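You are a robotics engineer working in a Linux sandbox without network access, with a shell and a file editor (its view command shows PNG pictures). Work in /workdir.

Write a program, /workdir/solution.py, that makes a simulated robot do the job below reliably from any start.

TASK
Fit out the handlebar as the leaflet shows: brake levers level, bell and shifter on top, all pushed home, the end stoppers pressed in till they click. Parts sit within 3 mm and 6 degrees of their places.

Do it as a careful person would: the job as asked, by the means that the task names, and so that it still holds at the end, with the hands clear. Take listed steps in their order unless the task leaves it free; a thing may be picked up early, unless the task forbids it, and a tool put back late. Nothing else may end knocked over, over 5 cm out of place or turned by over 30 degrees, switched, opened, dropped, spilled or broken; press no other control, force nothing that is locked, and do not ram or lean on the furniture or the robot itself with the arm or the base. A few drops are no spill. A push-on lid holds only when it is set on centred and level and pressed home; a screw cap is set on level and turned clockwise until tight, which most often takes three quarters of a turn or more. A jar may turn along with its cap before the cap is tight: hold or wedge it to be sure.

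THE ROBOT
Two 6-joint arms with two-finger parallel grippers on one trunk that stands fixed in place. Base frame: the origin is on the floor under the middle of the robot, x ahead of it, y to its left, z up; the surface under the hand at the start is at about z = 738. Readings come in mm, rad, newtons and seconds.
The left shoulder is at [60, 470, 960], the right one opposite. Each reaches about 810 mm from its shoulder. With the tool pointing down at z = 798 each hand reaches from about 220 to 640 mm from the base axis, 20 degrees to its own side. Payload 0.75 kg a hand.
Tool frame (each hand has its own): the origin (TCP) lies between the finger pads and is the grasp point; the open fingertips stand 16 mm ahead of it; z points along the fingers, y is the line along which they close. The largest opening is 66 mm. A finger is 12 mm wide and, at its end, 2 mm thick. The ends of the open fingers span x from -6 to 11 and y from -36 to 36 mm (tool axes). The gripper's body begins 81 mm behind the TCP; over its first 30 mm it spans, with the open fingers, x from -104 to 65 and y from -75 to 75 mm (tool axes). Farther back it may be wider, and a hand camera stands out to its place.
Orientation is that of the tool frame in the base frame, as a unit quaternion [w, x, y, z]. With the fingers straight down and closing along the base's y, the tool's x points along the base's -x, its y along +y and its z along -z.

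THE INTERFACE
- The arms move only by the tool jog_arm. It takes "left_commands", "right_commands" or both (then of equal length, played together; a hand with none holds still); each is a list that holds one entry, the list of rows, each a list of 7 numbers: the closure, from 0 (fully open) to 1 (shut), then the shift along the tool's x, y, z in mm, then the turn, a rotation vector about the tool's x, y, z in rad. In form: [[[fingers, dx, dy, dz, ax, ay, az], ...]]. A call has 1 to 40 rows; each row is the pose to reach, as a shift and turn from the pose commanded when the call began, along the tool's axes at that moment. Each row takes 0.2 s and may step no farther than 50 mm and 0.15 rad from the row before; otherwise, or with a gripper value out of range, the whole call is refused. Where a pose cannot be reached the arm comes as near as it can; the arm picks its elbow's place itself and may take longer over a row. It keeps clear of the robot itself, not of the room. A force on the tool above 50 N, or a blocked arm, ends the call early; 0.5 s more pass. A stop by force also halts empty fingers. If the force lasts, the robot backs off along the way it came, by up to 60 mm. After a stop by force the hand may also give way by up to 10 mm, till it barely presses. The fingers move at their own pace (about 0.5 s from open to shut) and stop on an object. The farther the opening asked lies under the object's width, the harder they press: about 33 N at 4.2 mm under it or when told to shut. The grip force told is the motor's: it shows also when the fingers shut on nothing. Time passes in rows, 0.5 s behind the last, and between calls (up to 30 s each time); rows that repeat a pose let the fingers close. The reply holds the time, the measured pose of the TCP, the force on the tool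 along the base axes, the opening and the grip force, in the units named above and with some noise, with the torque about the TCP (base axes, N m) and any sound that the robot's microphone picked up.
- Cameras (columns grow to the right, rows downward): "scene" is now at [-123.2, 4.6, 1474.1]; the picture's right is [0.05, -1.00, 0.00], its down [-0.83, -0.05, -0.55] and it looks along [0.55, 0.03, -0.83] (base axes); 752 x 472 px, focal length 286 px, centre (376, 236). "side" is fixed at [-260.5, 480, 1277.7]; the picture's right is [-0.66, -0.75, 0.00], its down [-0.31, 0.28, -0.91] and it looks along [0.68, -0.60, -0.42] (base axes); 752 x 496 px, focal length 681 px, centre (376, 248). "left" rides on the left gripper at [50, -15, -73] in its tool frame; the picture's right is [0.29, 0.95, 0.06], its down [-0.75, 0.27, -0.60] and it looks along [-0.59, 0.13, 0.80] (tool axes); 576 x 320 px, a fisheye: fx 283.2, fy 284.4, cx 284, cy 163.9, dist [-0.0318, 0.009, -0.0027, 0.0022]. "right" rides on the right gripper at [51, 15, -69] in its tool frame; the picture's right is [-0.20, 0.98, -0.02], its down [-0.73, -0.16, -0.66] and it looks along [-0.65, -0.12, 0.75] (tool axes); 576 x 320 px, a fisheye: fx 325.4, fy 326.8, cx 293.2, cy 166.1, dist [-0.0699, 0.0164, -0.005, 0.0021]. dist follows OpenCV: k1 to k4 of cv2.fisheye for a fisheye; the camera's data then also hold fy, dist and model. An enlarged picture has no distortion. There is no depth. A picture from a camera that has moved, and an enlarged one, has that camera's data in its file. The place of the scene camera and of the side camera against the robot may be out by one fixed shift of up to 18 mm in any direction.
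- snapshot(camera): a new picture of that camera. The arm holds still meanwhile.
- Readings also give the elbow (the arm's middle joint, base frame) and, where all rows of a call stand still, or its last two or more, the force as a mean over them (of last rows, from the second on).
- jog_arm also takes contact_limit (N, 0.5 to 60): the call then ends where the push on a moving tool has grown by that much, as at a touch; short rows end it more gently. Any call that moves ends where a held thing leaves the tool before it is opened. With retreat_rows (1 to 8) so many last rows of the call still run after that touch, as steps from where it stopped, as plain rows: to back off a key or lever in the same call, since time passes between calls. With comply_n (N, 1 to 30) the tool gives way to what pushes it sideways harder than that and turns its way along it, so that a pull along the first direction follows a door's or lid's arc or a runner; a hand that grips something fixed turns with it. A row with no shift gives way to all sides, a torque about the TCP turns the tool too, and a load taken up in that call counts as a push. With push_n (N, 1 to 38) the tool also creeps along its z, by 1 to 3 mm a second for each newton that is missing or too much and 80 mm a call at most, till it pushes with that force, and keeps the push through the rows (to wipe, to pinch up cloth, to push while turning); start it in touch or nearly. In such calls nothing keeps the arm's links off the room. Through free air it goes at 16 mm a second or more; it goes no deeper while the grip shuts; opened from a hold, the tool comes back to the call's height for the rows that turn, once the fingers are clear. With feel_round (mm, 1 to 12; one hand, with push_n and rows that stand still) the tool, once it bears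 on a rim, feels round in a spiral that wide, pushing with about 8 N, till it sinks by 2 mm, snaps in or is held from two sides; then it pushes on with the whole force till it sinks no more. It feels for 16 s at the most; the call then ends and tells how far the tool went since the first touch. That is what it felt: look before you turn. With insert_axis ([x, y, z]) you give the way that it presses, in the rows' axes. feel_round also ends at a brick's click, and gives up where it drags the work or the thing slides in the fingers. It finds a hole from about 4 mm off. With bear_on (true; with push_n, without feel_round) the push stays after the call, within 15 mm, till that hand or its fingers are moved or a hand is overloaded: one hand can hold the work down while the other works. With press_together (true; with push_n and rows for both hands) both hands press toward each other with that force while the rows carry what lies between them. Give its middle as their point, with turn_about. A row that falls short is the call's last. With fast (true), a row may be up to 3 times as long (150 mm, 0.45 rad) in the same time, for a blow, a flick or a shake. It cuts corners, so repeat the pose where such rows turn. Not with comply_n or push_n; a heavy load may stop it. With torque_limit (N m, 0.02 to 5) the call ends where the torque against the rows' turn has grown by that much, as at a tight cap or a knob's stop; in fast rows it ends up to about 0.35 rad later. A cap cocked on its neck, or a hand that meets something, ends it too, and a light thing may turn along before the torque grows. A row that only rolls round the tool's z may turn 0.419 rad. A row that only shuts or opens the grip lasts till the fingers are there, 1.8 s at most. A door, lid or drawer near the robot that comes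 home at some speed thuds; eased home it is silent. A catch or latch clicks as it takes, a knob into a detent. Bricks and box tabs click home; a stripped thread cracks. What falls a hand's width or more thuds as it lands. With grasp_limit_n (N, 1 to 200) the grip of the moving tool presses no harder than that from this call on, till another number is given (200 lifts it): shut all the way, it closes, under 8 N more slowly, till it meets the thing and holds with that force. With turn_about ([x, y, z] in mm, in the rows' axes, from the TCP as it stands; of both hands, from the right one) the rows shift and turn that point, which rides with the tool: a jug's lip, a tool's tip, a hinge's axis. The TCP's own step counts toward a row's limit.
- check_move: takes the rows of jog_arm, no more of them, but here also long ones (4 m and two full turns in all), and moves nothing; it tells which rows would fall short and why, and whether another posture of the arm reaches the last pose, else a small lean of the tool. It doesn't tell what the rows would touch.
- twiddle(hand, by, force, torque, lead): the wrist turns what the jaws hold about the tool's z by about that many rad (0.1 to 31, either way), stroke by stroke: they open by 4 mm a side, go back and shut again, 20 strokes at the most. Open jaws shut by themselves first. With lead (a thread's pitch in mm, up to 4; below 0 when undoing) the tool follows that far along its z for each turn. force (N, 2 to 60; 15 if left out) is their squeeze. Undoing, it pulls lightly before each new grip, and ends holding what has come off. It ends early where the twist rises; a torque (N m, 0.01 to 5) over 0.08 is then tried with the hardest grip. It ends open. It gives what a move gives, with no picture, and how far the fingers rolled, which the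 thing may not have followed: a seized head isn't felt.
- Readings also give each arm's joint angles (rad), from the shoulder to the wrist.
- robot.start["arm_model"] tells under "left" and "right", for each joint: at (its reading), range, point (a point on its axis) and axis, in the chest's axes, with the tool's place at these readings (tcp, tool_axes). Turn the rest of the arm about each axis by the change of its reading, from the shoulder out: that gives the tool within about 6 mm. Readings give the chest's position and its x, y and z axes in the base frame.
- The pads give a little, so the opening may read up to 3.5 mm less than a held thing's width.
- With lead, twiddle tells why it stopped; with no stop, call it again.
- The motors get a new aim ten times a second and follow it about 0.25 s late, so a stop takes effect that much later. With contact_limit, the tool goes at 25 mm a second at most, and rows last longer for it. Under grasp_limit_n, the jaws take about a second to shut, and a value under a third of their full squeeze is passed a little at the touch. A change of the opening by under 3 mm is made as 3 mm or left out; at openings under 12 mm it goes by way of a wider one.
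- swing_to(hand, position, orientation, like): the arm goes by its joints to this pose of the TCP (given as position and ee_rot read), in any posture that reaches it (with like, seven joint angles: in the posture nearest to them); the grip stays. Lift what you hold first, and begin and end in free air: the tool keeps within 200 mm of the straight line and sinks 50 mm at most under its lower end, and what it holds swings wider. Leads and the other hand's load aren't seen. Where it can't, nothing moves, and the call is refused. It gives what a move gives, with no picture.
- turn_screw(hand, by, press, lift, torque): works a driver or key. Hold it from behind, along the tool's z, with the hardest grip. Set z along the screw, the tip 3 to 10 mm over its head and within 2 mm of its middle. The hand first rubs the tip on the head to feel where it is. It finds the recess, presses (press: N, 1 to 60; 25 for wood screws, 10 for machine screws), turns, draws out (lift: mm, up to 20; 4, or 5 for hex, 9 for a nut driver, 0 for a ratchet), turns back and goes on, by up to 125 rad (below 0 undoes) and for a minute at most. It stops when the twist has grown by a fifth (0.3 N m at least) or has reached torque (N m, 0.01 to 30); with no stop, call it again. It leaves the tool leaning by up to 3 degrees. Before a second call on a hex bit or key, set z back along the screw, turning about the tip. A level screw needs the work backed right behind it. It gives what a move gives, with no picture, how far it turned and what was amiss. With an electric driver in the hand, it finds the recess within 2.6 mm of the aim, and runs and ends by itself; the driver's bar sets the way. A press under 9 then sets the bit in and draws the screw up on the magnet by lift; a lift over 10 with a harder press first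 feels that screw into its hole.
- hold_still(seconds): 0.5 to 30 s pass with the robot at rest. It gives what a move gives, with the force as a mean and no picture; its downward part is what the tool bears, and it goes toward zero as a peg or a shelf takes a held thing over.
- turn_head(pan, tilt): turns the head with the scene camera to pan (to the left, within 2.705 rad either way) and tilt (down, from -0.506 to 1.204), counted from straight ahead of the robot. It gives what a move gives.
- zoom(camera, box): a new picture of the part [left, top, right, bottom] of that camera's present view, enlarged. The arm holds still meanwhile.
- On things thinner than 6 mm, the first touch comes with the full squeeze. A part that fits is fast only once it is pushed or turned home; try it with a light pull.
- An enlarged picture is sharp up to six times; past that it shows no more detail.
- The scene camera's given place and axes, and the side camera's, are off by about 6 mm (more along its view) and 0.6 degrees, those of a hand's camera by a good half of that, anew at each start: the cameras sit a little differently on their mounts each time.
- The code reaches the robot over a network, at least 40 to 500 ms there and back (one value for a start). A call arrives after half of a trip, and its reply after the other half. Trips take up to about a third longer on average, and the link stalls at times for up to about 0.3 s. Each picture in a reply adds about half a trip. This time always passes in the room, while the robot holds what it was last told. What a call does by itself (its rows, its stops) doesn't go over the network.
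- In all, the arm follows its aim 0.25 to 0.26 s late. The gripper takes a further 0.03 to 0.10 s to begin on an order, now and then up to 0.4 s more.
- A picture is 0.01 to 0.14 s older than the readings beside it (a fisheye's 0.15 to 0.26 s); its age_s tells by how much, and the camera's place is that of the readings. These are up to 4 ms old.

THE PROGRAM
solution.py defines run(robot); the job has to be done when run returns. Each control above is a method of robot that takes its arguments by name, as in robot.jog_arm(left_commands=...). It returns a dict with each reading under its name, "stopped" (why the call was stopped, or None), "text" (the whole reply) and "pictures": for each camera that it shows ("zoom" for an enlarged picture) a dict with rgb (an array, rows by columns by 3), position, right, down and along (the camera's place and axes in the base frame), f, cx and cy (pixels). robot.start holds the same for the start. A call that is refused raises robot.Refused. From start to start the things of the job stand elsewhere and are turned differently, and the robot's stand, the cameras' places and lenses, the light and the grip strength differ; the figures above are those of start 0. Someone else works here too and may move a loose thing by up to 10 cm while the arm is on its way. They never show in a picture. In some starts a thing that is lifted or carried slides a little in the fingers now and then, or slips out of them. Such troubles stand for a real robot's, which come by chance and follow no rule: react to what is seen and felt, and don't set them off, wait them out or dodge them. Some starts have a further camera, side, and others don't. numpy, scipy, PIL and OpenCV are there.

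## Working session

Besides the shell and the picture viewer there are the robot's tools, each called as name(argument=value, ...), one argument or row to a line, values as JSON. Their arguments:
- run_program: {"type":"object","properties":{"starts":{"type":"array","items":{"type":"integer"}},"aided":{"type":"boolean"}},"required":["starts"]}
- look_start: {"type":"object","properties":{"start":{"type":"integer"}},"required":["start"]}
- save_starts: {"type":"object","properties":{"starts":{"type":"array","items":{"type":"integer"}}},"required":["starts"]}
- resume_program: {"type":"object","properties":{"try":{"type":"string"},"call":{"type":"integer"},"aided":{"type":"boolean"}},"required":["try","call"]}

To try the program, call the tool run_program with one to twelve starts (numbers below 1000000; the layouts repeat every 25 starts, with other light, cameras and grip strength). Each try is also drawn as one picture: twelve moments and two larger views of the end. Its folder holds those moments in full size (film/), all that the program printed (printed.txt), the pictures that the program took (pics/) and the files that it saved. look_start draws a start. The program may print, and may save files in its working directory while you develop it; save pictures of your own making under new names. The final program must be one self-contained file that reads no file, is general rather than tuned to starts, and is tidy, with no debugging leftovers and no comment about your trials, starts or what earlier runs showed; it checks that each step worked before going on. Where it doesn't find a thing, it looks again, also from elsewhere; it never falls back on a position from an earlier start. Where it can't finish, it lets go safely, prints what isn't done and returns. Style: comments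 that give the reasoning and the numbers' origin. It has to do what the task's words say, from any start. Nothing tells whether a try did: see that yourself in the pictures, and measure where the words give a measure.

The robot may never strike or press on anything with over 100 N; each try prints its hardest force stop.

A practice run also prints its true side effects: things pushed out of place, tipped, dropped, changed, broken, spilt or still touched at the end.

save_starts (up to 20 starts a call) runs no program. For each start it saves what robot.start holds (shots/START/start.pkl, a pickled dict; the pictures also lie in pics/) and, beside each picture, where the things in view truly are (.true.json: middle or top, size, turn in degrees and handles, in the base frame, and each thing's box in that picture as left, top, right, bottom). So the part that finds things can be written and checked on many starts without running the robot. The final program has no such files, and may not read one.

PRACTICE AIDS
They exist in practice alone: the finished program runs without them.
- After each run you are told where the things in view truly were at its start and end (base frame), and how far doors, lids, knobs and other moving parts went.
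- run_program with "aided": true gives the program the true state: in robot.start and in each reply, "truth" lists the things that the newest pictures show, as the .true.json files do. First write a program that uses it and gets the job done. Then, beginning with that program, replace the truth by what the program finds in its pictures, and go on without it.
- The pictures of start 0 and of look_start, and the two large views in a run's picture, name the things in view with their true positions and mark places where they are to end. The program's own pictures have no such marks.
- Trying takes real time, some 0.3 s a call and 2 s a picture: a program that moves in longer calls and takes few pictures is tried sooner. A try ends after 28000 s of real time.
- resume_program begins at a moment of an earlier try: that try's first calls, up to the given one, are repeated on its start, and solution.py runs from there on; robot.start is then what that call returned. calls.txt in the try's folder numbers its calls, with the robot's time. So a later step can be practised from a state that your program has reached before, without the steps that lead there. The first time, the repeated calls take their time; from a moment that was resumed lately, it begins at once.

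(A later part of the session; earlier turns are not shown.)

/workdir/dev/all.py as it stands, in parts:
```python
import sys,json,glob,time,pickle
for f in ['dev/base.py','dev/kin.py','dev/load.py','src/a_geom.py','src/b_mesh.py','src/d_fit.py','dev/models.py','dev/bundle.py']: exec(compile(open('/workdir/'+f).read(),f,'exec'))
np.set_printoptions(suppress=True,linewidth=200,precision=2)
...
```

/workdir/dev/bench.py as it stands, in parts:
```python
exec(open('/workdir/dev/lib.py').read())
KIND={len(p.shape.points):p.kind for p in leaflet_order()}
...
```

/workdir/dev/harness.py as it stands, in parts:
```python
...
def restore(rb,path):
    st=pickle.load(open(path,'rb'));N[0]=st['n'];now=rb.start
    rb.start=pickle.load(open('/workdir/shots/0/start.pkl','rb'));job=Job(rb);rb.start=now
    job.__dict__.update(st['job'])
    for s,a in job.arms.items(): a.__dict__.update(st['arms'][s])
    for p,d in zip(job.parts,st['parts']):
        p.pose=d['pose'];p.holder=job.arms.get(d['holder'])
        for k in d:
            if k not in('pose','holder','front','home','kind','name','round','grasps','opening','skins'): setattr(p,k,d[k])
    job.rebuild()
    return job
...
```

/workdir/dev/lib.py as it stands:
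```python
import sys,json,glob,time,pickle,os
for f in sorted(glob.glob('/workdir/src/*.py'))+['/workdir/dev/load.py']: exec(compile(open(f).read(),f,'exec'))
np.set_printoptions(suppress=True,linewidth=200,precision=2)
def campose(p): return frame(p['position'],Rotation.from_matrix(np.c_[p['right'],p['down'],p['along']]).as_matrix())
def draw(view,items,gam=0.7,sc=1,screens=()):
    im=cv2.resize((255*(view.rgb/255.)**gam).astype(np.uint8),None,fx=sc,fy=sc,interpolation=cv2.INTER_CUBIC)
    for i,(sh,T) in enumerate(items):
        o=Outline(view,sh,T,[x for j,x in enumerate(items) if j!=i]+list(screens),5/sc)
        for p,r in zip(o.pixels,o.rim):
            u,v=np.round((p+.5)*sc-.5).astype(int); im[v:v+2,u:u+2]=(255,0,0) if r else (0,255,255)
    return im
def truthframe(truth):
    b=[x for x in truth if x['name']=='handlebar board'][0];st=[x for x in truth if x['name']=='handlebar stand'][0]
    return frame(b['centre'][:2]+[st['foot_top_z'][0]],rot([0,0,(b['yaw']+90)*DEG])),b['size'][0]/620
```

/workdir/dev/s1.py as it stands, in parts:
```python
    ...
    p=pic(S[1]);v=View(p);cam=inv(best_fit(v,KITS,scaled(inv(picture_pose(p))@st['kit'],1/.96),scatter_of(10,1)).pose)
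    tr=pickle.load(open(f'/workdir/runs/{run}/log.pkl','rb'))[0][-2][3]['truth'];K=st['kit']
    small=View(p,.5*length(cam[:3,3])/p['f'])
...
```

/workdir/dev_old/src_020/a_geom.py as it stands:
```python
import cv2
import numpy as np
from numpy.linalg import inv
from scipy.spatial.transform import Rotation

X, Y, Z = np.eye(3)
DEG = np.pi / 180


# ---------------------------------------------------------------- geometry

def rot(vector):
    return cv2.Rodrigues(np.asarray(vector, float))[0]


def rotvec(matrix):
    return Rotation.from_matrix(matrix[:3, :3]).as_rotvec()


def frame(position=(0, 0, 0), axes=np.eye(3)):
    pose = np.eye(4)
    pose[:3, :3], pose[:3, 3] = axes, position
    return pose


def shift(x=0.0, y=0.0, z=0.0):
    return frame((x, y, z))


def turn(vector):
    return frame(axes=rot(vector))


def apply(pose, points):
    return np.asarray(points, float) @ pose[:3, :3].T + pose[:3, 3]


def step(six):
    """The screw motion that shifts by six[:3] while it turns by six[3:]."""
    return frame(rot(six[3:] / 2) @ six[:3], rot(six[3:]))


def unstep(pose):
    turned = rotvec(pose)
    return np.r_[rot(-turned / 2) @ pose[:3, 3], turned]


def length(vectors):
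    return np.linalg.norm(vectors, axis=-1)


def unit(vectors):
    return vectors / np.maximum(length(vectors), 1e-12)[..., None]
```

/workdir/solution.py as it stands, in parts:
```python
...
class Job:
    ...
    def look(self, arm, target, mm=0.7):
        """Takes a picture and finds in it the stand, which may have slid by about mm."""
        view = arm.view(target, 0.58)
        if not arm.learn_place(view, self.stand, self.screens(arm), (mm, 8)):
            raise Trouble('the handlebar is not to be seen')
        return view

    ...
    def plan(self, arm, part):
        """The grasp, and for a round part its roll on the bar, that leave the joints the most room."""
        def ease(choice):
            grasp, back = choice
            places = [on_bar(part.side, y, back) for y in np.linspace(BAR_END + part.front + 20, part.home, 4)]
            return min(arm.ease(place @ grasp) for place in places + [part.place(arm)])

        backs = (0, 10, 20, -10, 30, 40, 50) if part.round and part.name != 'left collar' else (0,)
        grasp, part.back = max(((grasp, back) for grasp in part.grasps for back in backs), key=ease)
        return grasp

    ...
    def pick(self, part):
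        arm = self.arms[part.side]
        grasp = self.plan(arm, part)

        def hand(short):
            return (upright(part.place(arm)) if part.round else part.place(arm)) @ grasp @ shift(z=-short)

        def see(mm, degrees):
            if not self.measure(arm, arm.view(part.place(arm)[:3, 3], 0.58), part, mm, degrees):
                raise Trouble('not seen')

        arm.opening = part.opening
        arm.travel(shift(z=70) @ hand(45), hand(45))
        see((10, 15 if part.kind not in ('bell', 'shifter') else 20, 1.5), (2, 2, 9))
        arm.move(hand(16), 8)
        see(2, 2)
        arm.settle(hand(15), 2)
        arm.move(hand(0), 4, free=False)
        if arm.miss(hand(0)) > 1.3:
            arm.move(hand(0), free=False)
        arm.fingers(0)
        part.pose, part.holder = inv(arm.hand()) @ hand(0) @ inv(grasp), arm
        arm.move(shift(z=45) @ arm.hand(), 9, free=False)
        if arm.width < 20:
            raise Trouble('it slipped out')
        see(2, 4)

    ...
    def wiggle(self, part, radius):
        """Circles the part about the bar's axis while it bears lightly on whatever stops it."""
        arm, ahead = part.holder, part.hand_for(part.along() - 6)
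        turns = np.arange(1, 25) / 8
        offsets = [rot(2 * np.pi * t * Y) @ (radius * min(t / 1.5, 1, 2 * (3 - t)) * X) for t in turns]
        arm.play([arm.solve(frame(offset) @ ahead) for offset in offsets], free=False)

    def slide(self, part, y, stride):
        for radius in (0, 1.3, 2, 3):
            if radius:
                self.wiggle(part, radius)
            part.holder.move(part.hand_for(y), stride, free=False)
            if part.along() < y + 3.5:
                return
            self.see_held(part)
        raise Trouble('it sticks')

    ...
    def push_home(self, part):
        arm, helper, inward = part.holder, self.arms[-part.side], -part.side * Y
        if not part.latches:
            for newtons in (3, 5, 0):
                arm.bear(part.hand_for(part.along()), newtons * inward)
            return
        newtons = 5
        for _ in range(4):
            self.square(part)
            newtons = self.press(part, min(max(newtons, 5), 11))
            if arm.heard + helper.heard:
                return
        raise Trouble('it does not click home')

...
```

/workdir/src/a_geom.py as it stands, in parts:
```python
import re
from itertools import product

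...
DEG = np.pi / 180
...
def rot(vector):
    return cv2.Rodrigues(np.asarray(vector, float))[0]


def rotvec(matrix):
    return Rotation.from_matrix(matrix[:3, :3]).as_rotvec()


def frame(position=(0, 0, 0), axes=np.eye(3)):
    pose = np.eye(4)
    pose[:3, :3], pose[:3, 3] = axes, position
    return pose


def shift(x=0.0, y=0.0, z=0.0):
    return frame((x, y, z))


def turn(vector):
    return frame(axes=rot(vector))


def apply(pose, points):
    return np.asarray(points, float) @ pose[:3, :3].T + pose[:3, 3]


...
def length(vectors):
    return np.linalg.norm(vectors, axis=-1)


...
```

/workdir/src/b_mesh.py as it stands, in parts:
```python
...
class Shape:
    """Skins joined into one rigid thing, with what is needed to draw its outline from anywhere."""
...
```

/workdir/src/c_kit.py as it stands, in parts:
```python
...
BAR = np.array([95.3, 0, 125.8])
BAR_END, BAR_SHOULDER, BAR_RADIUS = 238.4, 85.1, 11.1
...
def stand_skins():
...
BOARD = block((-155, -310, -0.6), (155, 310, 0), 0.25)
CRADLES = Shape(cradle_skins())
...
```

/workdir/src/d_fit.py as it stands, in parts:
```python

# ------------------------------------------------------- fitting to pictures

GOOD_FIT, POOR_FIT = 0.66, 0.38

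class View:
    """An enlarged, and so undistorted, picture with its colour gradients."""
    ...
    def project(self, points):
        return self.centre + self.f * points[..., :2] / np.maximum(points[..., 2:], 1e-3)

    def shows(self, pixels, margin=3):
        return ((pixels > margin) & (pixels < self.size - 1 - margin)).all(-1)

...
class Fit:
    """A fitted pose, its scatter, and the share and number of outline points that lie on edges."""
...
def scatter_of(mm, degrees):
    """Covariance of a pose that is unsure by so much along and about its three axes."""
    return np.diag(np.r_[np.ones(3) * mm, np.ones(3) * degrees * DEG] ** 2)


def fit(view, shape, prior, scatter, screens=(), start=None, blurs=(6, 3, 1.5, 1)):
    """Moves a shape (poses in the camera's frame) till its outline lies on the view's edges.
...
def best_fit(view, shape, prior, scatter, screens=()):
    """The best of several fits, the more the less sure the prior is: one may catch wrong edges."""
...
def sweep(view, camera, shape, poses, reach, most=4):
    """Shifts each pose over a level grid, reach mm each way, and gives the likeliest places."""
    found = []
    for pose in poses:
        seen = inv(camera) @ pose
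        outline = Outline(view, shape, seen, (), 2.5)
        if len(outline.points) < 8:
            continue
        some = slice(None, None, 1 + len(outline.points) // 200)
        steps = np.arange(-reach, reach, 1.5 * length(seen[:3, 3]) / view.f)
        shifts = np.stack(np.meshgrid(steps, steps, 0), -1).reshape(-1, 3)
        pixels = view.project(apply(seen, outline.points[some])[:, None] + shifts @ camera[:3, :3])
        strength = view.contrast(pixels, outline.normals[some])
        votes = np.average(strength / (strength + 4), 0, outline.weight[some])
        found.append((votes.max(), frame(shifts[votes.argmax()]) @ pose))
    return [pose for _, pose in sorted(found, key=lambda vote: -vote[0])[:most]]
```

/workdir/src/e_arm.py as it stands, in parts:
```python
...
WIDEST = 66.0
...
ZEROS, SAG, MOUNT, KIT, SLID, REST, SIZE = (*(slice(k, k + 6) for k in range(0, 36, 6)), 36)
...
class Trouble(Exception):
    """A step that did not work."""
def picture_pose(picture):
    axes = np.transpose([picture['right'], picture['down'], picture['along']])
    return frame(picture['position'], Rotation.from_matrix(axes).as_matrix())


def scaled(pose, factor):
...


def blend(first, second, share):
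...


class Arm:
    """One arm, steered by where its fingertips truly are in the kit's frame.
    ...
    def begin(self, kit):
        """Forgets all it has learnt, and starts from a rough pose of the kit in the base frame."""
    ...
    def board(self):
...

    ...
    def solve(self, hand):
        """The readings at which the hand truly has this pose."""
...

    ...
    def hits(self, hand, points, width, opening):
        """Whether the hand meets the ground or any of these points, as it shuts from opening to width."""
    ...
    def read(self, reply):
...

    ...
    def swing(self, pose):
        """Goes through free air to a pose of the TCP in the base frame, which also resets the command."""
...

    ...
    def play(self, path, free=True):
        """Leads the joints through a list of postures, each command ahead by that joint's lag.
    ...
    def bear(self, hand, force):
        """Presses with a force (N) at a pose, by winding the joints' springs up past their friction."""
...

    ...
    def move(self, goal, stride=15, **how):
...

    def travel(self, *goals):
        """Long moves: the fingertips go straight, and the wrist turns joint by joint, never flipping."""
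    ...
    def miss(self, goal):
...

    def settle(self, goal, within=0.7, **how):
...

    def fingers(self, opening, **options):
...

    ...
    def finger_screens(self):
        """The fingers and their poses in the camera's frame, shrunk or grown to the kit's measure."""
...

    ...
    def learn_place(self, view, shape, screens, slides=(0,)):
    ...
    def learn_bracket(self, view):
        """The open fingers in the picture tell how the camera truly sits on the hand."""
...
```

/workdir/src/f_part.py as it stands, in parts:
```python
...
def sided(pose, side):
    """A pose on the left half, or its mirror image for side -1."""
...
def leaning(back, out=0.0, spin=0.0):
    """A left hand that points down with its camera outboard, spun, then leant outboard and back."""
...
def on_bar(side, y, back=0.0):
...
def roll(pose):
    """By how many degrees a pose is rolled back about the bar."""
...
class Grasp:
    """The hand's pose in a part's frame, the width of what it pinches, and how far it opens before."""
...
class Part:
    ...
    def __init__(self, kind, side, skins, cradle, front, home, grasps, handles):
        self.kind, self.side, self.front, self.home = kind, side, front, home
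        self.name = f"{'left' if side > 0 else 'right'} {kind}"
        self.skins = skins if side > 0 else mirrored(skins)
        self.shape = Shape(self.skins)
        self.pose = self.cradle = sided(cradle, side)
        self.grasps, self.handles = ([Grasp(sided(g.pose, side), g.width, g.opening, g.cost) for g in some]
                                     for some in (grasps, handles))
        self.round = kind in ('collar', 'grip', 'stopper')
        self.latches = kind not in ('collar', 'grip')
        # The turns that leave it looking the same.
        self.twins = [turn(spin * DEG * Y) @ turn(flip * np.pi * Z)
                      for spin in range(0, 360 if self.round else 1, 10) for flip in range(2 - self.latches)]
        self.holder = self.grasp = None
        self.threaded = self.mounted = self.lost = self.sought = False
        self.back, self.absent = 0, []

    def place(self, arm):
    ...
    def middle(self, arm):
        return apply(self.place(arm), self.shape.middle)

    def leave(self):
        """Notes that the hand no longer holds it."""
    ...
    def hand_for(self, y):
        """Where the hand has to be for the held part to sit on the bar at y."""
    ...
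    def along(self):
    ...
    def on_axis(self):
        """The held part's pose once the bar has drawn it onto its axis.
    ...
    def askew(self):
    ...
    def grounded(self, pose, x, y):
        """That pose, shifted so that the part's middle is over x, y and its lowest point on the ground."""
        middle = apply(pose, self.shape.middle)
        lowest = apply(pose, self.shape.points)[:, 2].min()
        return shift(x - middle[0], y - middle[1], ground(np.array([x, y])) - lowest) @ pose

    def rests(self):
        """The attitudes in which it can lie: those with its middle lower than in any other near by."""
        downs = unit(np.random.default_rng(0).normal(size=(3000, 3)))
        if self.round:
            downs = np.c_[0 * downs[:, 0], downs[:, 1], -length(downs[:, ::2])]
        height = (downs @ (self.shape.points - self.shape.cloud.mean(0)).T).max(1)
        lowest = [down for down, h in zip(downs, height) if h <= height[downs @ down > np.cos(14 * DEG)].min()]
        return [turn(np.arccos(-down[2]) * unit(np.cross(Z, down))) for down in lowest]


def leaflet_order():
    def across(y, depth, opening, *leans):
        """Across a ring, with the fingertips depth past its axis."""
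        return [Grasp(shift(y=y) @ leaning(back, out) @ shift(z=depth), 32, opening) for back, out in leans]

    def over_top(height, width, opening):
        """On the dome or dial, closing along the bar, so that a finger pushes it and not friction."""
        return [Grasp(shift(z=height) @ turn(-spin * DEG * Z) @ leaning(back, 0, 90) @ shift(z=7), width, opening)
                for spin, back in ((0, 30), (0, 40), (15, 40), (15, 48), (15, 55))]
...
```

```bash
cd /workdir && python - <<'E'
p='src/f_part.py';s=open(p).read()
a=s.index("    def rests(self)");b=s.index("def leaflet_order")
s=s[:a]+'''    def attitudes(self):
        """All ways in which it may lie or lean: a lever face up or down, other parts anyhow."""
        if self.kind == 'lever':
            tilts = [turn(pitch * DEG * Y) @ turn((face + cant) * DEG * X)
                     for face, cant, pitch in product((0, 180), (-16, 0, 16), (-5, 12, 28))]
        else:
            tilts = [turn(cant * X) @ turn(spin * Y) for cant in np.radians(np.linspace(-90, 90, 9))
                     for spin in np.linspace(0, 2 * np.pi, 1 if self.round else 1 + int(14 * np.cos(cant)), False)]
        return [turn(yaw * DEG * Z) @ tilt
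                for tilt in tilts for yaw in range(0, 360, 8 if self.shape.radius > 55 else 20)]


'''+s[b:]
s=s.replace("return apply(self.place(arm), self.shape.middle)","return apply(self.place(arm), self.centre)").replace("middle = apply(pose, self.shape.middle)","middle = apply(pose, self.centre)")
s=s.replace("        self.pose = self.cradle =","        self.centre = self.shape.cloud.mean(0)\n        self.pose = self.cradle =")
s=s.replace("        self.back, self.absent = 0, []\n","        self.back = 0\n")
open(p,'w').write(s)
p='src/d_fit.py';s=open(p).read()
s=s.replace('''        found.append((votes.max(), frame''','''        found.append(((votes.max() - 0.2) * np.sqrt(outline.weight.sum()), frame''')
s+='''

def recognise(view, camera, shape, poses, reach, screens):
    """The best fit near any of these poses; the sweep is made where the shape is 45 pixels across."""
    seen = apply(inv(camera) @ poses[0], shape.middle)
    coarse = View(view.picture, min(1, 22 / min(shape.radius, 50) * length(seen) / view.f))
    guesses = [inv(camera) @ guess for guess in sweep(coarse, camera, shape, poses, reach, 50)]
    blur = 1.5 * view.f / coarse.f
    rough = [fit(view, shape, guess, scatter_of(6, 12), screens, None, (blur, blur / 2, 1.5)) for guess in guesses]
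    fine = [best_fit(view, shape, found.pose, scatter_of(3, 8), screens) for found in sorted(rough, key=merit)[-4:]]
    return max(fine, key=merit, default=Fit(np.eye(4), np.eye(6)))


def blots(view, camera, known):
    """Where, about 12 mm over the board, things stand out from their surroundings and are not known."""
    pixel = view.f / length(camera[:3, 3])
    odd = length(view.rgb - cv2.medianBlur(view.rgb, int(80 * pixel) | 1).astype(np.float32))
    explained = np.zeros(odd.shape, np.uint8)
    pixels = view.project(apply(inv(camera), known))
    columns, rows = pixels[view.shows(pixels)].round().astype(int).T
    explained[rows, columns] = 1
    odd *= 1 - cv2.dilate(explained, np.ones((int(9 * pixel),) * 2))
    odd = cv2.GaussianBlur(np.minimum(odd / np.percentile(view.rgb, 80), 1), (0, 0), 9 * pixel)
    rows, columns = np.nonzero((odd == cv2.dilate(odd, np.ones((int(50 * pixel),) * 2))) & (odd > 0.2))
    rays = np.c_[np.c_[columns, rows] - view.centre, np.full(len(rows), view.f)] @ camera[:3, :3].T
    return camera[:3, 3] + rays * (12 - camera[2, 3]) / np.minimum(rays[:, 2:], -1)
'''
open(p,'w').write(s)
E
cat > src/g_job.py <<'E'


# ---------------------------------------------------------------- the job

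LOOKOUT = shift(350, 420, 1080) @ leaning(0)    # base frame: high, and out of the head's sight of the board
HIGH = 190                                      # fingertips this high over the board clear the fitted bar
FREE_SPOTS = [(-55, 30), (-55, 120), (-55, 250), (-55, -20), (-70, 205), (60, 190)]


class Job:
    def __init__(self, robot):
        self.robot = robot
        self.arms = {1: Arm(robot, 'left', 1), -1: Arm(robot, 'right', -1)}
        self.parts = leaflet_order()
        self.rebuild()

    def rebuild(self):
        """Mounted parts count as a piece of the stand."""
        skins = stand_skins() + [apply(shift(z=-0.3) @ on_bar(part.side, part.home, roll(part.pose)), skin)
                                 for part in self.parts if part.mounted for skin in part.skins]
        self.stand, self.kit = Shape(skins), Shape(skins + [BOARD])

    def loose(self, arm, but):
        return [(part.shape, part.place(arm)) for part in self.parts if part is not but and not part.mounted]

    def screens(self, arm, but=None):
        """What may hide that part, or else the stand, from the hand's camera."""
        things = self.loose(arm, but) + ([(self.stand, np.eye(4))] if but else [])
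        return arm.finger_screens() + [(shape, inv(arm.camera()) @ pose) for shape, pose in things]

    def obstacles(self, arm, but):
        things = self.loose(arm, but) + [(self.stand, np.eye(4)), (CRADLES, arm.board())]
        return np.concatenate([apply(pose, shape.cloud) for shape, pose in things])

    # Looking.

    def survey(self):
        """Finds the kit with the head; gives a picture of it and the camera's pose in the kit."""
        for side, arm in self.arms.items():
            arm.swing(sided(LOOKOUT, side))
        for pan, tilt, x in ((0, 0.87, 430), (0.15, 0.8, 530), (-0.15, 0.95, 330)):
            self.robot.turn_head(pan=pan, tilt=tilt)
            picture = self.robot.zoom(camera='scene', box=[176, 110, 576, 362])['pictures']['zoom']
            camera, view = picture_pose(picture), View(picture)
            guesses = [shift(x, y, z) @ turn(yaw * DEG * Z)
                       for y, z, yaw in product((-100, 100), (690, 715, 740), range(-27, 28, 3))]
            found = max((fit(view, self.kit, inv(camera) @ guess, scatter_of(20, (1, 1, 3)))
                         for guess in sweep(View(picture, 160 / picture['f']), camera, self.kit, guesses, 105)),
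                        key=merit)
            if found.score > FAIR_FIT:
                return view, inv(found.pose)
        raise Trouble('the handlebar is not to be seen')

    def calibrate(self):
        """Each hand looks at the kit from four postures, and so learns how its readings err."""
        view, camera = self.survey()
        kit = picture_pose(view.picture) @ scaled(inv(camera), 0.96)
        posts = (shift(-20, 300, 250) @ leaning(0), shift(-90, 110, 200) @ leaning(15, 0, 80),
                 shift(-60, 300, 150) @ leaning(40, -10), shift(-100, 250, 120) @ leaning(0))
        for arm in self.arms.values():
            arm.begin(frame(kit[:3, 3], rot(rotvec(kit) * Z)))
            seen = 0
            for post in 2 * posts:
                if seen < 4:
                    arm.travel(sided(post, arm.side))
                    view = arm.view(arm.hand()[:3, 3], 0.7)
                    seen += arm.learn_place(view, self.kit, self.screens(arm))
                    if seen in (2, 4):
                        arm.learn_bracket(view)
            self.park(arm)
            if seen < 4:
                raise Trouble(f'the {arm.name} hand does not see the handlebar')

    def look(self, arm, target, mm=0.7):
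        """Takes a picture and finds in it the stand, which may have slid by about mm."""
        view = arm.view(target, 0.58)
        if not arm.learn_place(view, self.stand, self.screens(arm), (mm, 8)):
            raise Trouble('the handlebar is not to be seen')
        return view

    def measure(self, arm, view, part, mm, degrees, prior=None, least=POOR_FIT):
        """Corrects a part's pose, which is unsure by mm and degrees, or thrice that if it has slid."""
        back, place = inv(arm.camera()), part.place(arm)
        scatter = scatter_of(mm, np.ones(3) * degrees * [1, 0.01 if part.round else 1, 1])
        near, far = (best_fit(view, part.shape, back @ (place if prior is None else prior), times ** 2 * scatter,
                              self.screens(arm, part)) for times in (1, 3))
        found = far if far.merit > 1.15 * abs(near.merit) else near
        if found.score < least:
            part.lost = not part.holder
            raise Trouble('it is not where it should be')
        part.pose = part.pose @ inv(back @ place) @ found.pose

    def inspect(self, part, spot, poses):
        """Looks for the part closely at that spot, and notes its pose if it is there."""
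        for arm in (self.arms[part.side], self.arms[-part.side]):
            obstacles = self.obstacles(arm, part)
            for back, spin in product((55, 40, 20) if part.threaded else (10, 30, 50), (0, 90, 45)):
                hand = frame(spot) @ sided(leaning(back, 0, spin), arm.side) @ shift(12, 0, -25)
                way = self.way_out(arm, hand, Grasp(None, 0, 0), obstacles, 1)
                if way:
                    arm.opening = WIDEST
                    arm.travel(*way[:0:-1])
                    found = recognise(arm.view(spot, 0.62), arm.camera(), part.shape, poses, 25,
                                      self.screens(arm, part))
                    place = arm.camera() @ found.pose
                    arm.travel(*way[2:])
                    self.park(arm)
                    if found.score > FAIR_FIT:
                        part.pose = place if part.threaded else inv(arm.board()) @ place
                    return found.score > FAIR_FIT
        return False

    def overviews(self):
        yield self.survey()
        for arm in self.arms.values():
            arm.travel(sided(shift(-60, 200, 260) @ leaning(15, -10), arm.side))
            view, camera = arm.view(apply(arm.hand(), 200 * Z), 0.9), arm.camera()
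            self.park(arm)
            yield view, camera

    def find(self, part):
        """Seeks a part that has slipped out or been moved: on the bar, with the head, with each hand."""
        arm = self.arms[part.side]
        last = part.middle(arm)
        if part.threaded:
            hung = [on_bar(part.side, abs(part.pose[1, 3]), back) for back in range(0, 1 if part.round else 360, 8)]
            if self.inspect(part, hung[0][:3, 3], hung):
                return
            part.threaded = False
        for view, camera in self.overviews():
            spots = [spot for spot in blots(view, camera, self.obstacles(arm, part))
                     if -200 < spot[0] < 190 and abs(spot[1]) < 420]
            for x, y, _ in sorted(spots, key=lambda spot: length(spot - last))[:10]:
                poses = [part.grounded(attitude, x, y) for attitude in part.attitudes()]
                found = recognise(view, camera, part.shape, poses, 25, [(self.stand, inv(camera))])
                if found.score > POOR_FIT and self.inspect(part, np.array([x, y, 15]), poses):
                    return
        raise Trouble('it is not to be found')

    # Planning.

    def way_out(self, arm, hand, grasp, obstacles, first=0):
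        """A free way from that pose of the hand back along the fingers and up, or None.

        Under the bar it leads toward the robot before it rises. It is checked from pose number first on.
        """
        back = hand @ shift(z=-45)
        for x in (back[0, 3], min(back[0, 3], -20)):
            way = [hand, back] + [frame((x, back[1, 3], max(z, back[2, 3])), hand[:3, :3]) for z in (85, HIGH)]
            poses = [blend(a, b, share) for a, b in zip(way[first:], way[first + 1:]) for share in (0, 0.5)]
            if all(arm.ease(pose) > 0.05 and not arm.hits(pose, obstacles, grasp.width, grasp.opening)
                   for pose in poses):
                return way
        return None

    def reaches(self, arm, part, place, grasp, obstacles):
        """Whether the hand can get to this grasp of the part at that place, and away again."""
        hand = place @ grasp.pose
        return (hand[2, 2] < -0.45 and arm.ease(hand) > 0.05
                and not arm.hits(hand, apply(place, part.shape.cloud), grasp.width, grasp.opening)
                and self.way_out(arm, hand, grasp, obstacles))

    def plan(self, part):
        """Chooses the grasp to mount it by, and a round part's roll, that leave the joints most room."""
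        arm = self.arms[part.side]
        place, obstacles = part.place(arm), self.obstacles(arm, part)
        # Rolled, the fingers on the left collar would meet the bell's dome.
        backs = (0, 10, 20, -10, 30, 40, 50) if part.round and part.name != 'left collar' else (0,)
        stations = np.linspace(BAR_END + part.front + 20, part.home, 4)
        choices = []
        for grasp in part.grasps:
            eases = [min(arm.ease(on_bar(part.side, y, back) @ grasp.pose) for y in stations) for back in backs]
            for twin in part.twins:
                steep = -(place @ twin @ grasp.pose)[2, 2] * part.round
                choices.append((min(max(eases), arm.ease(place @ twin @ grasp.pose)) + steep,
                                twin, grasp, backs[np.argmax(eases)]))
        for ease, twin, grasp, back in sorted(choices, key=lambda choice: -choice[0]):
            if self.reaches(arm, part, place @ twin, grasp, obstacles):
                part.pose, part.grasp, part.back = part.pose @ twin, grasp, back
                return True
        return False

    def places(self, part, grasp):
        """Yields where on the board a part held so might be set down, each with its cost.

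        Best is its cradle. A part that cannot roll may also go to a free spot, and if it cannot be
        turned all the way upright, it is left to topple on from as far as the hand gets it.
        """
        for twin in part.twins:
            yield 0, part.cradle @ twin
        if not part.round:
            spots = [(x, part.side * y) for x, y in FREE_SPOTS]
            tilts = [leaning(0, out) @ inv(grasp.pose) for out in range(-56, 57, 8)]
            for tilt in sorted(tilts, key=lambda pose: -pose[2, 2])[:4]:
                for (x, y), yaw in product(spots, range(0, 360, 45)):
                    pose = shift(x, y) @ turn(yaw * DEG * Z) @ part.grounded(tilt, 0, 0)
                    yield 1 + 2 * np.arccos(np.clip(pose[2, 2], -1, 1)) + 0.3 * length(rotvec(pose)), pose

    def plan_place(self, arm, part, grasps):
        """The best of these grasps for laying the part right, and the place to lay it."""
        obstacles = self.obstacles(arm, part)
        nearest = cKDTree(obstacles)
        choices = [(cost + grasp.cost, grasp, pose) for grasp in grasps for cost, pose in self.places(part, grasp)]
        for cost, grasp, pose in sorted(choices, key=lambda choice: choice[0]):
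            place = shift(z=1) @ arm.board() @ pose
            if self.reaches(arm, part, place, grasp, obstacles) and (
                    cost < 1 or nearest.query(apply(place, part.shape.cloud[::9]))[0].min() > 8):
                return grasp, place
        return None, None

    # Handling.

    def park(self, arm):
        here = arm.hand()
        arm.travel(shift(z=max(0, HIGH - here[2, 3])) @ here, sided(shift(-30, 260, 200) @ leaning(5), arm.side))

    def approach(self, arm, part):
        """Brings the open hand before the part and looks at it."""
        way = self.way_out(arm, part.place(arm) @ part.grasp.pose, part.grasp, self.obstacles(arm, part))
        arm.opening = part.grasp.opening
        arm.travel(*way[:0:-1])
        self.see_lying(arm, part, *((3, 3) if part.sought or part.threaded else ((10, 18, 1.5), (2, 2, 9))))

    def see_lying(self, arm, part, mm, degrees):
        middle = part.place(arm)[:3, 3]
        view = self.look(arm, middle, 2) if part.threaded else arm.view(middle, 0.58)
        self.measure(arm, view, part, mm, degrees, least=POOR_FIT if part.sought else FAIR_FIT)

    def take(self, arm, part):
        def hand(short):
            return part.place(arm) @ part.grasp.pose @ shift(z=-short)

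        arm.move(hand(18), 8)
        self.see_lying(arm, part, 2, 2)
        arm.settle(hand(17), 2)
        arm.move(hand(0), 4, free=False)
        if arm.miss(hand(0)) > 1.3:
            arm.move(hand(0), free=False)
        if arm.miss(hand(0)) > 4:
            raise Trouble('something keeps the fingers from it')
        arm.fingers(0)
        part.pose, part.holder = inv(arm.hand()) @ part.place(arm), arm
        # The fingers draw it to their middle.
        part.pose = shift(y=(inv(part.grasp.pose) - part.pose)[1, 3]) @ part.pose
        if abs(arm.width + 2 - part.grasp.width * arm.errors[SIZE]) > 5:
            part.leave()
            part.lost = True
            raise Trouble('the fingers did not shut on it squarely')

    def lift(self, part):
        """Takes the held part off the bar or the board, and sees how it sits in the fingers."""
        arm = part.holder
        if part.threaded:
            run = BAR_END + part.front + 30 - part.along()
            arm.move(shift(y=part.side * run) @ arm.hand(), 5, free=False)
            if part.along() < BAR_END + part.front:
                raise Trouble('it does not come off the bar')
            part.threaded = False
        else:
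            arm.move(shift(z=45) @ arm.hand(), 9, free=False)
        self.check_hold(part)
        self.measure(arm, arm.view(part.place(arm)[:3, 3], 0.58), part, 2, 4)

    def rise(self, part, height):
        """The poses by which the held part gets up to that height, clear of the bar."""
        here = part.holder.hand()
        if abs(here[1, 3]) < BAR_END + 25 and here[0, 3] < 130:
            here = shift(min(0, -20 - here[0, 3])) @ here
        return here, shift(z=height - here[2, 3]) @ here

    def set_down(self, part):
        arm = part.holder
        grasp, place = self.plan_place(arm, part, [part.grasp])
        hand = (arm.board() @ part.cradle if place is None else place) @ inv(part.pose)
        arm.travel(*self.rise(part, HIGH), shift(z=HIGH - hand[2, 3]) @ hand, shift(z=30) @ hand)
        arm.move(shift(z=12) @ hand, 5)
        arm.move(hand, 2, free=False)
        part.leave()
        part.lost = True
        self.let_go(arm)
        self.park(arm)

    def lay_right(self, part):
        """Picks up a part that cannot be mounted as it lies, and lays it down better."""
        for arm in (self.arms[part.side], self.arms[-part.side]):
            place, obstacles = part.place(arm), self.obstacles(arm, part)
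            grasps = [grasp for grasp in part.handles if (part.threaded or abs((place @ grasp.pose)[2, 1]) < 0.35)
                      and self.reaches(arm, part, place, grasp, obstacles)]
            part.grasp, _ = self.plan_place(arm, part, grasps)
            if part.grasp:
                self.approach(arm, part)
                self.take(arm, part)
                self.lift(part)
                return self.set_down(part)
        raise Trouble('it lies where no hand can take it')

    def let_go(self, arm):
        """Opens a little, if the hand holds anything, and draws it back along the fingers."""
        if arm.opening == 0 and arm.width > 5:
            arm.fingers(min(arm.width + 14, WIDEST))
        arm.move(arm.hand() @ shift(z=-45), 9, free=False)

    # Mounting.

    def check_hold(self, part):
        if part.holder.width < 10:
            raise Trouble('it slipped out')

    def see_held(self, part, slid=0.7, on_axis=False):
        arm = part.holder
        self.check_hold(part)
        view = self.look(arm, part.place(arm)[:3, 3], slid)
        if on_axis:
            self.measure(arm, view, part, (0.4, 2, 0.4), (1.5, 2.5, 1.5), part.on_axis())
        else:
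            self.measure(arm, view, part, 1.5, 3)

    def offer(self, part):
        """Brings the part before the bar's end. The camera sees both, so its own errors drop out."""
        arm, mouth = part.holder, BAR_END + part.front
        arm.travel(*self.rise(part, 140), shift(-90, 0, 15) @ part.hand_for(mouth + 45), part.hand_for(mouth + 30))
        self.see_held(part, 3)
        arm.move(part.hand_for(mouth + 10), 4)
        self.see_held(part)
        arm.move(part.hand_for(mouth + 3), 2)
        arm.settle(part.hand_for(mouth + 3), 1.2)
        part.threaded = True
        self.slide(part, mouth - 8, 1.5)

    def wiggle(self, part, radius):
        """Circles the part about the bar's axis while it bears lightly on whatever stops it."""
        arm, ahead = part.holder, part.hand_for(part.along() - 6)
        turns = np.arange(1, 25) / 8
        offsets = [rot(2 * np.pi * t * Y) @ (radius * min(t / 1.5, 1, 2 * (3 - t)) * X) for t in turns]
        arm.play([arm.solve(frame(offset) @ ahead) for offset in offsets], free=False)

    def slide(self, part, y, stride):
        for radius in (0, 1.3, 2, 3):
            if radius:
                self.wiggle(part, radius)
            part.holder.move(part.hand_for(y), stride, free=False)
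            if part.along() < y + 3.5:
                return
            self.see_held(part)
        raise Trouble('it sticks')

    def thread(self, part):
        """Leads the part along the bar to 5 mm short of its place."""
        for advance in (12, 35, 45, 45, 45):
            if part.along() > part.home + 14:
                self.slide(part, max(part.along() - advance, part.home + 5), 4)
                self.see_held(part, on_axis=True)

    def hold_bar(self, arm):
        """The stand is loose and slides from about 14 N on, so the other hand holds the bar."""
        hand = max((on_bar(arm.side, 200, back) @ sided(leaning(0, 10), arm.side) for back in (10, 20, 0, 30, 40)),
                   key=arm.ease)
        arm.opening = 50
        arm.travel(hand @ shift(z=-75), hand @ shift(z=-30))
        self.look(arm, BAR + arm.side * 150 * Y, 3)
        arm.move(hand @ shift(z=7), 6)
        arm.settle(hand @ shift(z=7), 1.5)
        arm.fingers(0)
        if arm.width < 15:
            raise Trouble('the other hand missed the bar')

    def press(self, arm, way, forces, enough):
        """Presses ever harder along the bar, against the other hand, till a click or enough(force)."""
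        helper, clicks = self.arms[-arm.side], self.clicks()
        start, hold = arm.hand(), helper.hand()
        for newtons in forces:
            if newtons > 6:
                helper.bear(hold, -(newtons - 4) * way)
            arm.bear(shift(y=(arm.hand() - start)[1, 3]) @ start, newtons * way)
            if self.clicks() > clicks or enough(newtons):
                break
        for easing in range(newtons - 8, 0, -10):
            arm.bear(arm.hand(), easing * way)
            helper.bear(helper.hand(), -max(easing - 4, 0) * way)
        for each in (arm, helper)[:1 + (newtons > 6)]:
            each.bear(each.hand(), 0 * way)

    def clicks(self):
        return sum(arm.clicks for arm in self.arms.values())

    def latch(self, part):
        """Presses a lever, the bell or the shifter over its detent, which locks whatever roll it has."""
        def strays(newtons):
            if newtons > 6:
                self.see_held(part, on_axis=True)
            return part.askew() > 3.5

        arm, inward = part.holder, -part.side * Y
        for first in (5, 8, 11, 11):
            clicks = self.clicks()
            # The roll is set on a run inward, which leaves each joint's friction taken up that way.
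            for _ in range(2):
                if part.askew() > 1.8 and self.clicks() == clicks:
                    arm.move(part.hand_for(part.home + 16), 4, free=False)
                    arm.move(part.hand_for(part.home + 4), 3, free=False)
                    self.see_held(part, on_axis=True)
            if self.clicks() == clicks:
                self.press(arm, inward, (2, *range(first, 34, 3)), strays)
            if self.clicks() > clicks:
                self.see_held(part, on_axis=True)
                if part.askew() < 4.5:
                    return
                self.press(arm, -inward, range(5, 30, 3), lambda _: part.along() > part.home + 3)
        raise Trouble('it does not latch level')

    def press_stopper(self, arm, part):
        """Fingers round the head would meet the grip, so the shut hand presses on it from outside."""
        # Leaning out by 19 degrees, the fingers' inner edge is upright, 5 mm from their middle.
        hand = max((on_bar(part.side, abs(part.pose[1, 3]) + 9.7 + 5, back) @ shift(z=-8)
                    @ sided(leaning(0, 19), part.side) for back in (0, 10, 20, 30, 40)), key=arm.ease)
        clicks = self.clicks()
        arm.opening = 0
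        arm.travel(shift(0, 16 * part.side, 35) @ hand, shift(y=14 * part.side) @ hand)
        self.look(arm, part.pose[:3, 3])
        arm.move(shift(y=2 * part.side) @ hand, 3, free=False)
        self.press(arm, -part.side * Y, (3, *range(5, 36, 3)), lambda _: False)
        arm.move(shift(y=12 * part.side) @ arm.hand(), 6)
        self.let_go(arm)
        if self.clicks() == clicks:
            raise Trouble('it does not click')

    def see_seated(self, arm, part):
        view = self.look(arm, part.pose[:3, 3], 2)
        self.measure(arm, view, part, (0.4, 2.5, 0.4), (1, 2.5, 1))

    def mount(self, part):
        arm, helper = self.arms[part.side], self.arms[-part.side]
        self.approach(arm, part)
        if not self.plan(part):
            raise Trouble('it cannot be taken as it lies')
        if part.latches:
            self.hold_bar(helper)
        clicks = self.clicks()
        self.take(arm, part)
        if not part.threaded:
            self.lift(part)
            self.offer(part)
        self.thread(part)
        if part.round:
            self.press(arm, -part.side * Y, (3, 5, 6, 6), lambda newtons: newtons > 3 and (
                part.along() < part.home + (5 if part.latches else 1)))
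        else:
            self.latch(part)
        part.leave()
        self.let_go(arm)
        self.see_seated(arm, part)
        if part.kind == 'stopper' and self.clicks() == clicks:
            self.press_stopper(arm, part)
            arm.fingers(WIDEST)
            part.pose = on_bar(part.side, part.home)
            self.see_seated(arm, part)
        if abs(abs(part.pose[1, 3]) - part.home) > 2.2:
            raise Trouble('it is not home')
        part.mounted = True
        self.rebuild()
        if part.latches:
            self.let_go(helper)
            self.park(helper)
        self.park(arm)

    def clear(self, part):
        """After a trouble: lays down what is held, and takes both hands away."""
        arm = part.holder
        if arm and arm.width < 10:
            part.leave()
            part.lost = True
        elif arm:
            with suppress(Trouble):
                if part.threaded:
                    self.lift(part)
            if part.threaded:
                part.leave()
                part.lost = True
            else:
                self.set_down(part)
        for side, arm in self.arms.items():
            if arm.hand()[2, 3] < HIGH - 20:
                self.let_go(arm)
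                self.park(arm)
            arm.swing(sided(LOOKOUT, side))

    def fit_out(self, part):
        for attempt in range(10):
            if part.lost:
                self.find(part)
                part.lost, part.sought = False, True
            try:
                if self.plan(part):
                    return self.mount(part)
                self.lay_right(part)
            except Trouble as trouble:
                print(f'{part.name}: {trouble}; trying again')
                self.clear(part)
        raise Trouble('it failed too often')
E
sed -i 's/^GOOD_FIT, POOR_FIT = 0.66, 0.38/GOOD_FIT, FAIR_FIT, POOR_FIT = 0.66, 0.5, 0.38/' src/d_fit.py; sed -i 's/^from itertools/from contextlib import suppress\nfrom itertools/' src/a_geom.py
cat > dev/p1.py <<'E'
exec(open('/workdir/dev/lib.py').read())
for run in sorted(glob.glob('/workdir/runs/01[89]*')):
    class R: start=pickle.load(open('/workdir/shots/0/start.pkl','rb'))
    if 'job' not in dir(): job=Job(R)
    st=pickle.load(open(run+'/cp_cal.pkl','rb'));out=[];t=time.time()
    for s,a in job.arms.items(): a.__dict__.update(st['arms'][s])
    for p in job.parts: p.mounted=False;p.pose=p.cradle
    job.rebuild();L,F=pickle.load(open(run+'/log.pkl','rb'));first=[f for f in F if f[6][0,0]==100]
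    for p,f in zip(job.parts,first): p.pose=p.cradle@inv(f[5])@f[4]
    for p in job.parts:
        ok=job.plan(p);a=job.arms[p.side]
        out.append('%d/%d/%d'%(p.grasps.index(p.grasp),p.back,roll(p.pose)*p.round) if ok else 'NO-'+p.kind);p.mounted=True;p.pose=on_bar(p.side,p.home);job.rebuild()
    print(run.split('start')[1],' '.join(out),'%.0fs'%(time.time()-t))
E
python dev/p1.py
```

```text
0 0/0/0 0/0/0 1/0/0 0/0/0 0/0/-170 0/0/179 1/30/0 1/10/0 0/0/0 0/0/0 1s
1 0/0/0 0/0/0 0/0/0 1/0/0 0/0/180 0/10/-170 1/0/0 1/20/0 0/0/-10 0/0/0 1s
18 0/0/0 1/0/0 0/0/0 0/0/0 0/0/179 NO-collar 1/0/0 1/50/0 0/0/-10 0/30/0 1s
2 0/0/0 0/0/0 0/0/0 2/0/0 0/0/170 NO-collar 1/0/0 1/40/0 0/0/-20 0/20/0 1s
3 2/0/0 0/0/0 0/0/0 2/0/0 0/0/180 NO-collar 1/10/0 1/30/0 0/0/0 0/0/0 1s
5 0/0/0 0/0/0 1/0/0 0/0/0 0/0/-170 0/0/-179 1/20/0 1/10/0 0/0/0 0/0/0 1s
6 0/0/0 0/0/0 0/0/0 1/0/0 0/0/179 0/20/-170 1/0/0 1/30/0 0/0/-19 0/10/0 1s
7 0/0/0 0/0/0 1/0/0 0/0/0 NO-collar 0/0/180 1/30/0 1/0/0 0/0/0 0/0/-10 1s
1 0/0/0 0/0/0 0/0/0 1/0/0 0/0/-179 0/10/-169 1/0/0 1/20/0 0/0/-10 0/0/0 1s
10 0/0/0 0/0/0 0/0/0 0/0/0 0/0/-169 0/10/-179 1/0/0 1/20/0 0/0/-10 0/10/0 1s
11 0/0/0 0/0/0 0/0/0 0/0/0 0/0/-179 0/0/-19 1/10/0 1/0/0 0/0/0 0/0/-9 1s
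12 0/0/0 0/0/0 0/0/0 1/0/0 0/0/170 0/10/-170 1/0/0 1/20/0 0/0/-20 0/0/0 1s
13 2/0/0 0/0/0 0/0/0 2/0/0 0/0/180 NO-collar 1/0/0 1/30/0 0/0/-10 0/0/0 1s
14 2/0/0 0/0/0 0/0/0 1/0/0 0/0/179 0/20/-170 1/20/0 1/30/0 0/0/0 0/10/0 1s
15 0/0/0 0/0/0 0/0/0 1/0/0 0/0/179 NO-collar 1/20/0 1/20/0 0/0/0 0/0/0 1s
16 0/0/0 0/0/0 0/0/0 0/0/0 0/0/179 0/0/-169 1/20/0 1/10/0 0/0/0 0/0/0 1s
17 0/0/0 0/0/0 0/0/0 1/0/0 0/0/-179 0/20/-159 1/0/0 1/30/0 0/0/-9 0/10/0 1s
19 2/0/0 0/0/0 0/0/0 0/0/0 0/0/179 0/0/-170 1/20/0 1/10/0 0/0/0 0/0/0 1s
23 0/0/0 1/0/0 0/0/0 2/0/0 0/0/-179 NO-collar 1/0/0 1/40/0 0/0/-9 0/20/0 1s
8 0/0/0 0/0/0 0/0/0 0/0/0 0/0/179 0/0/-170 1/20/0 1/10/0 0/0/0 0/0/-9 1s
```

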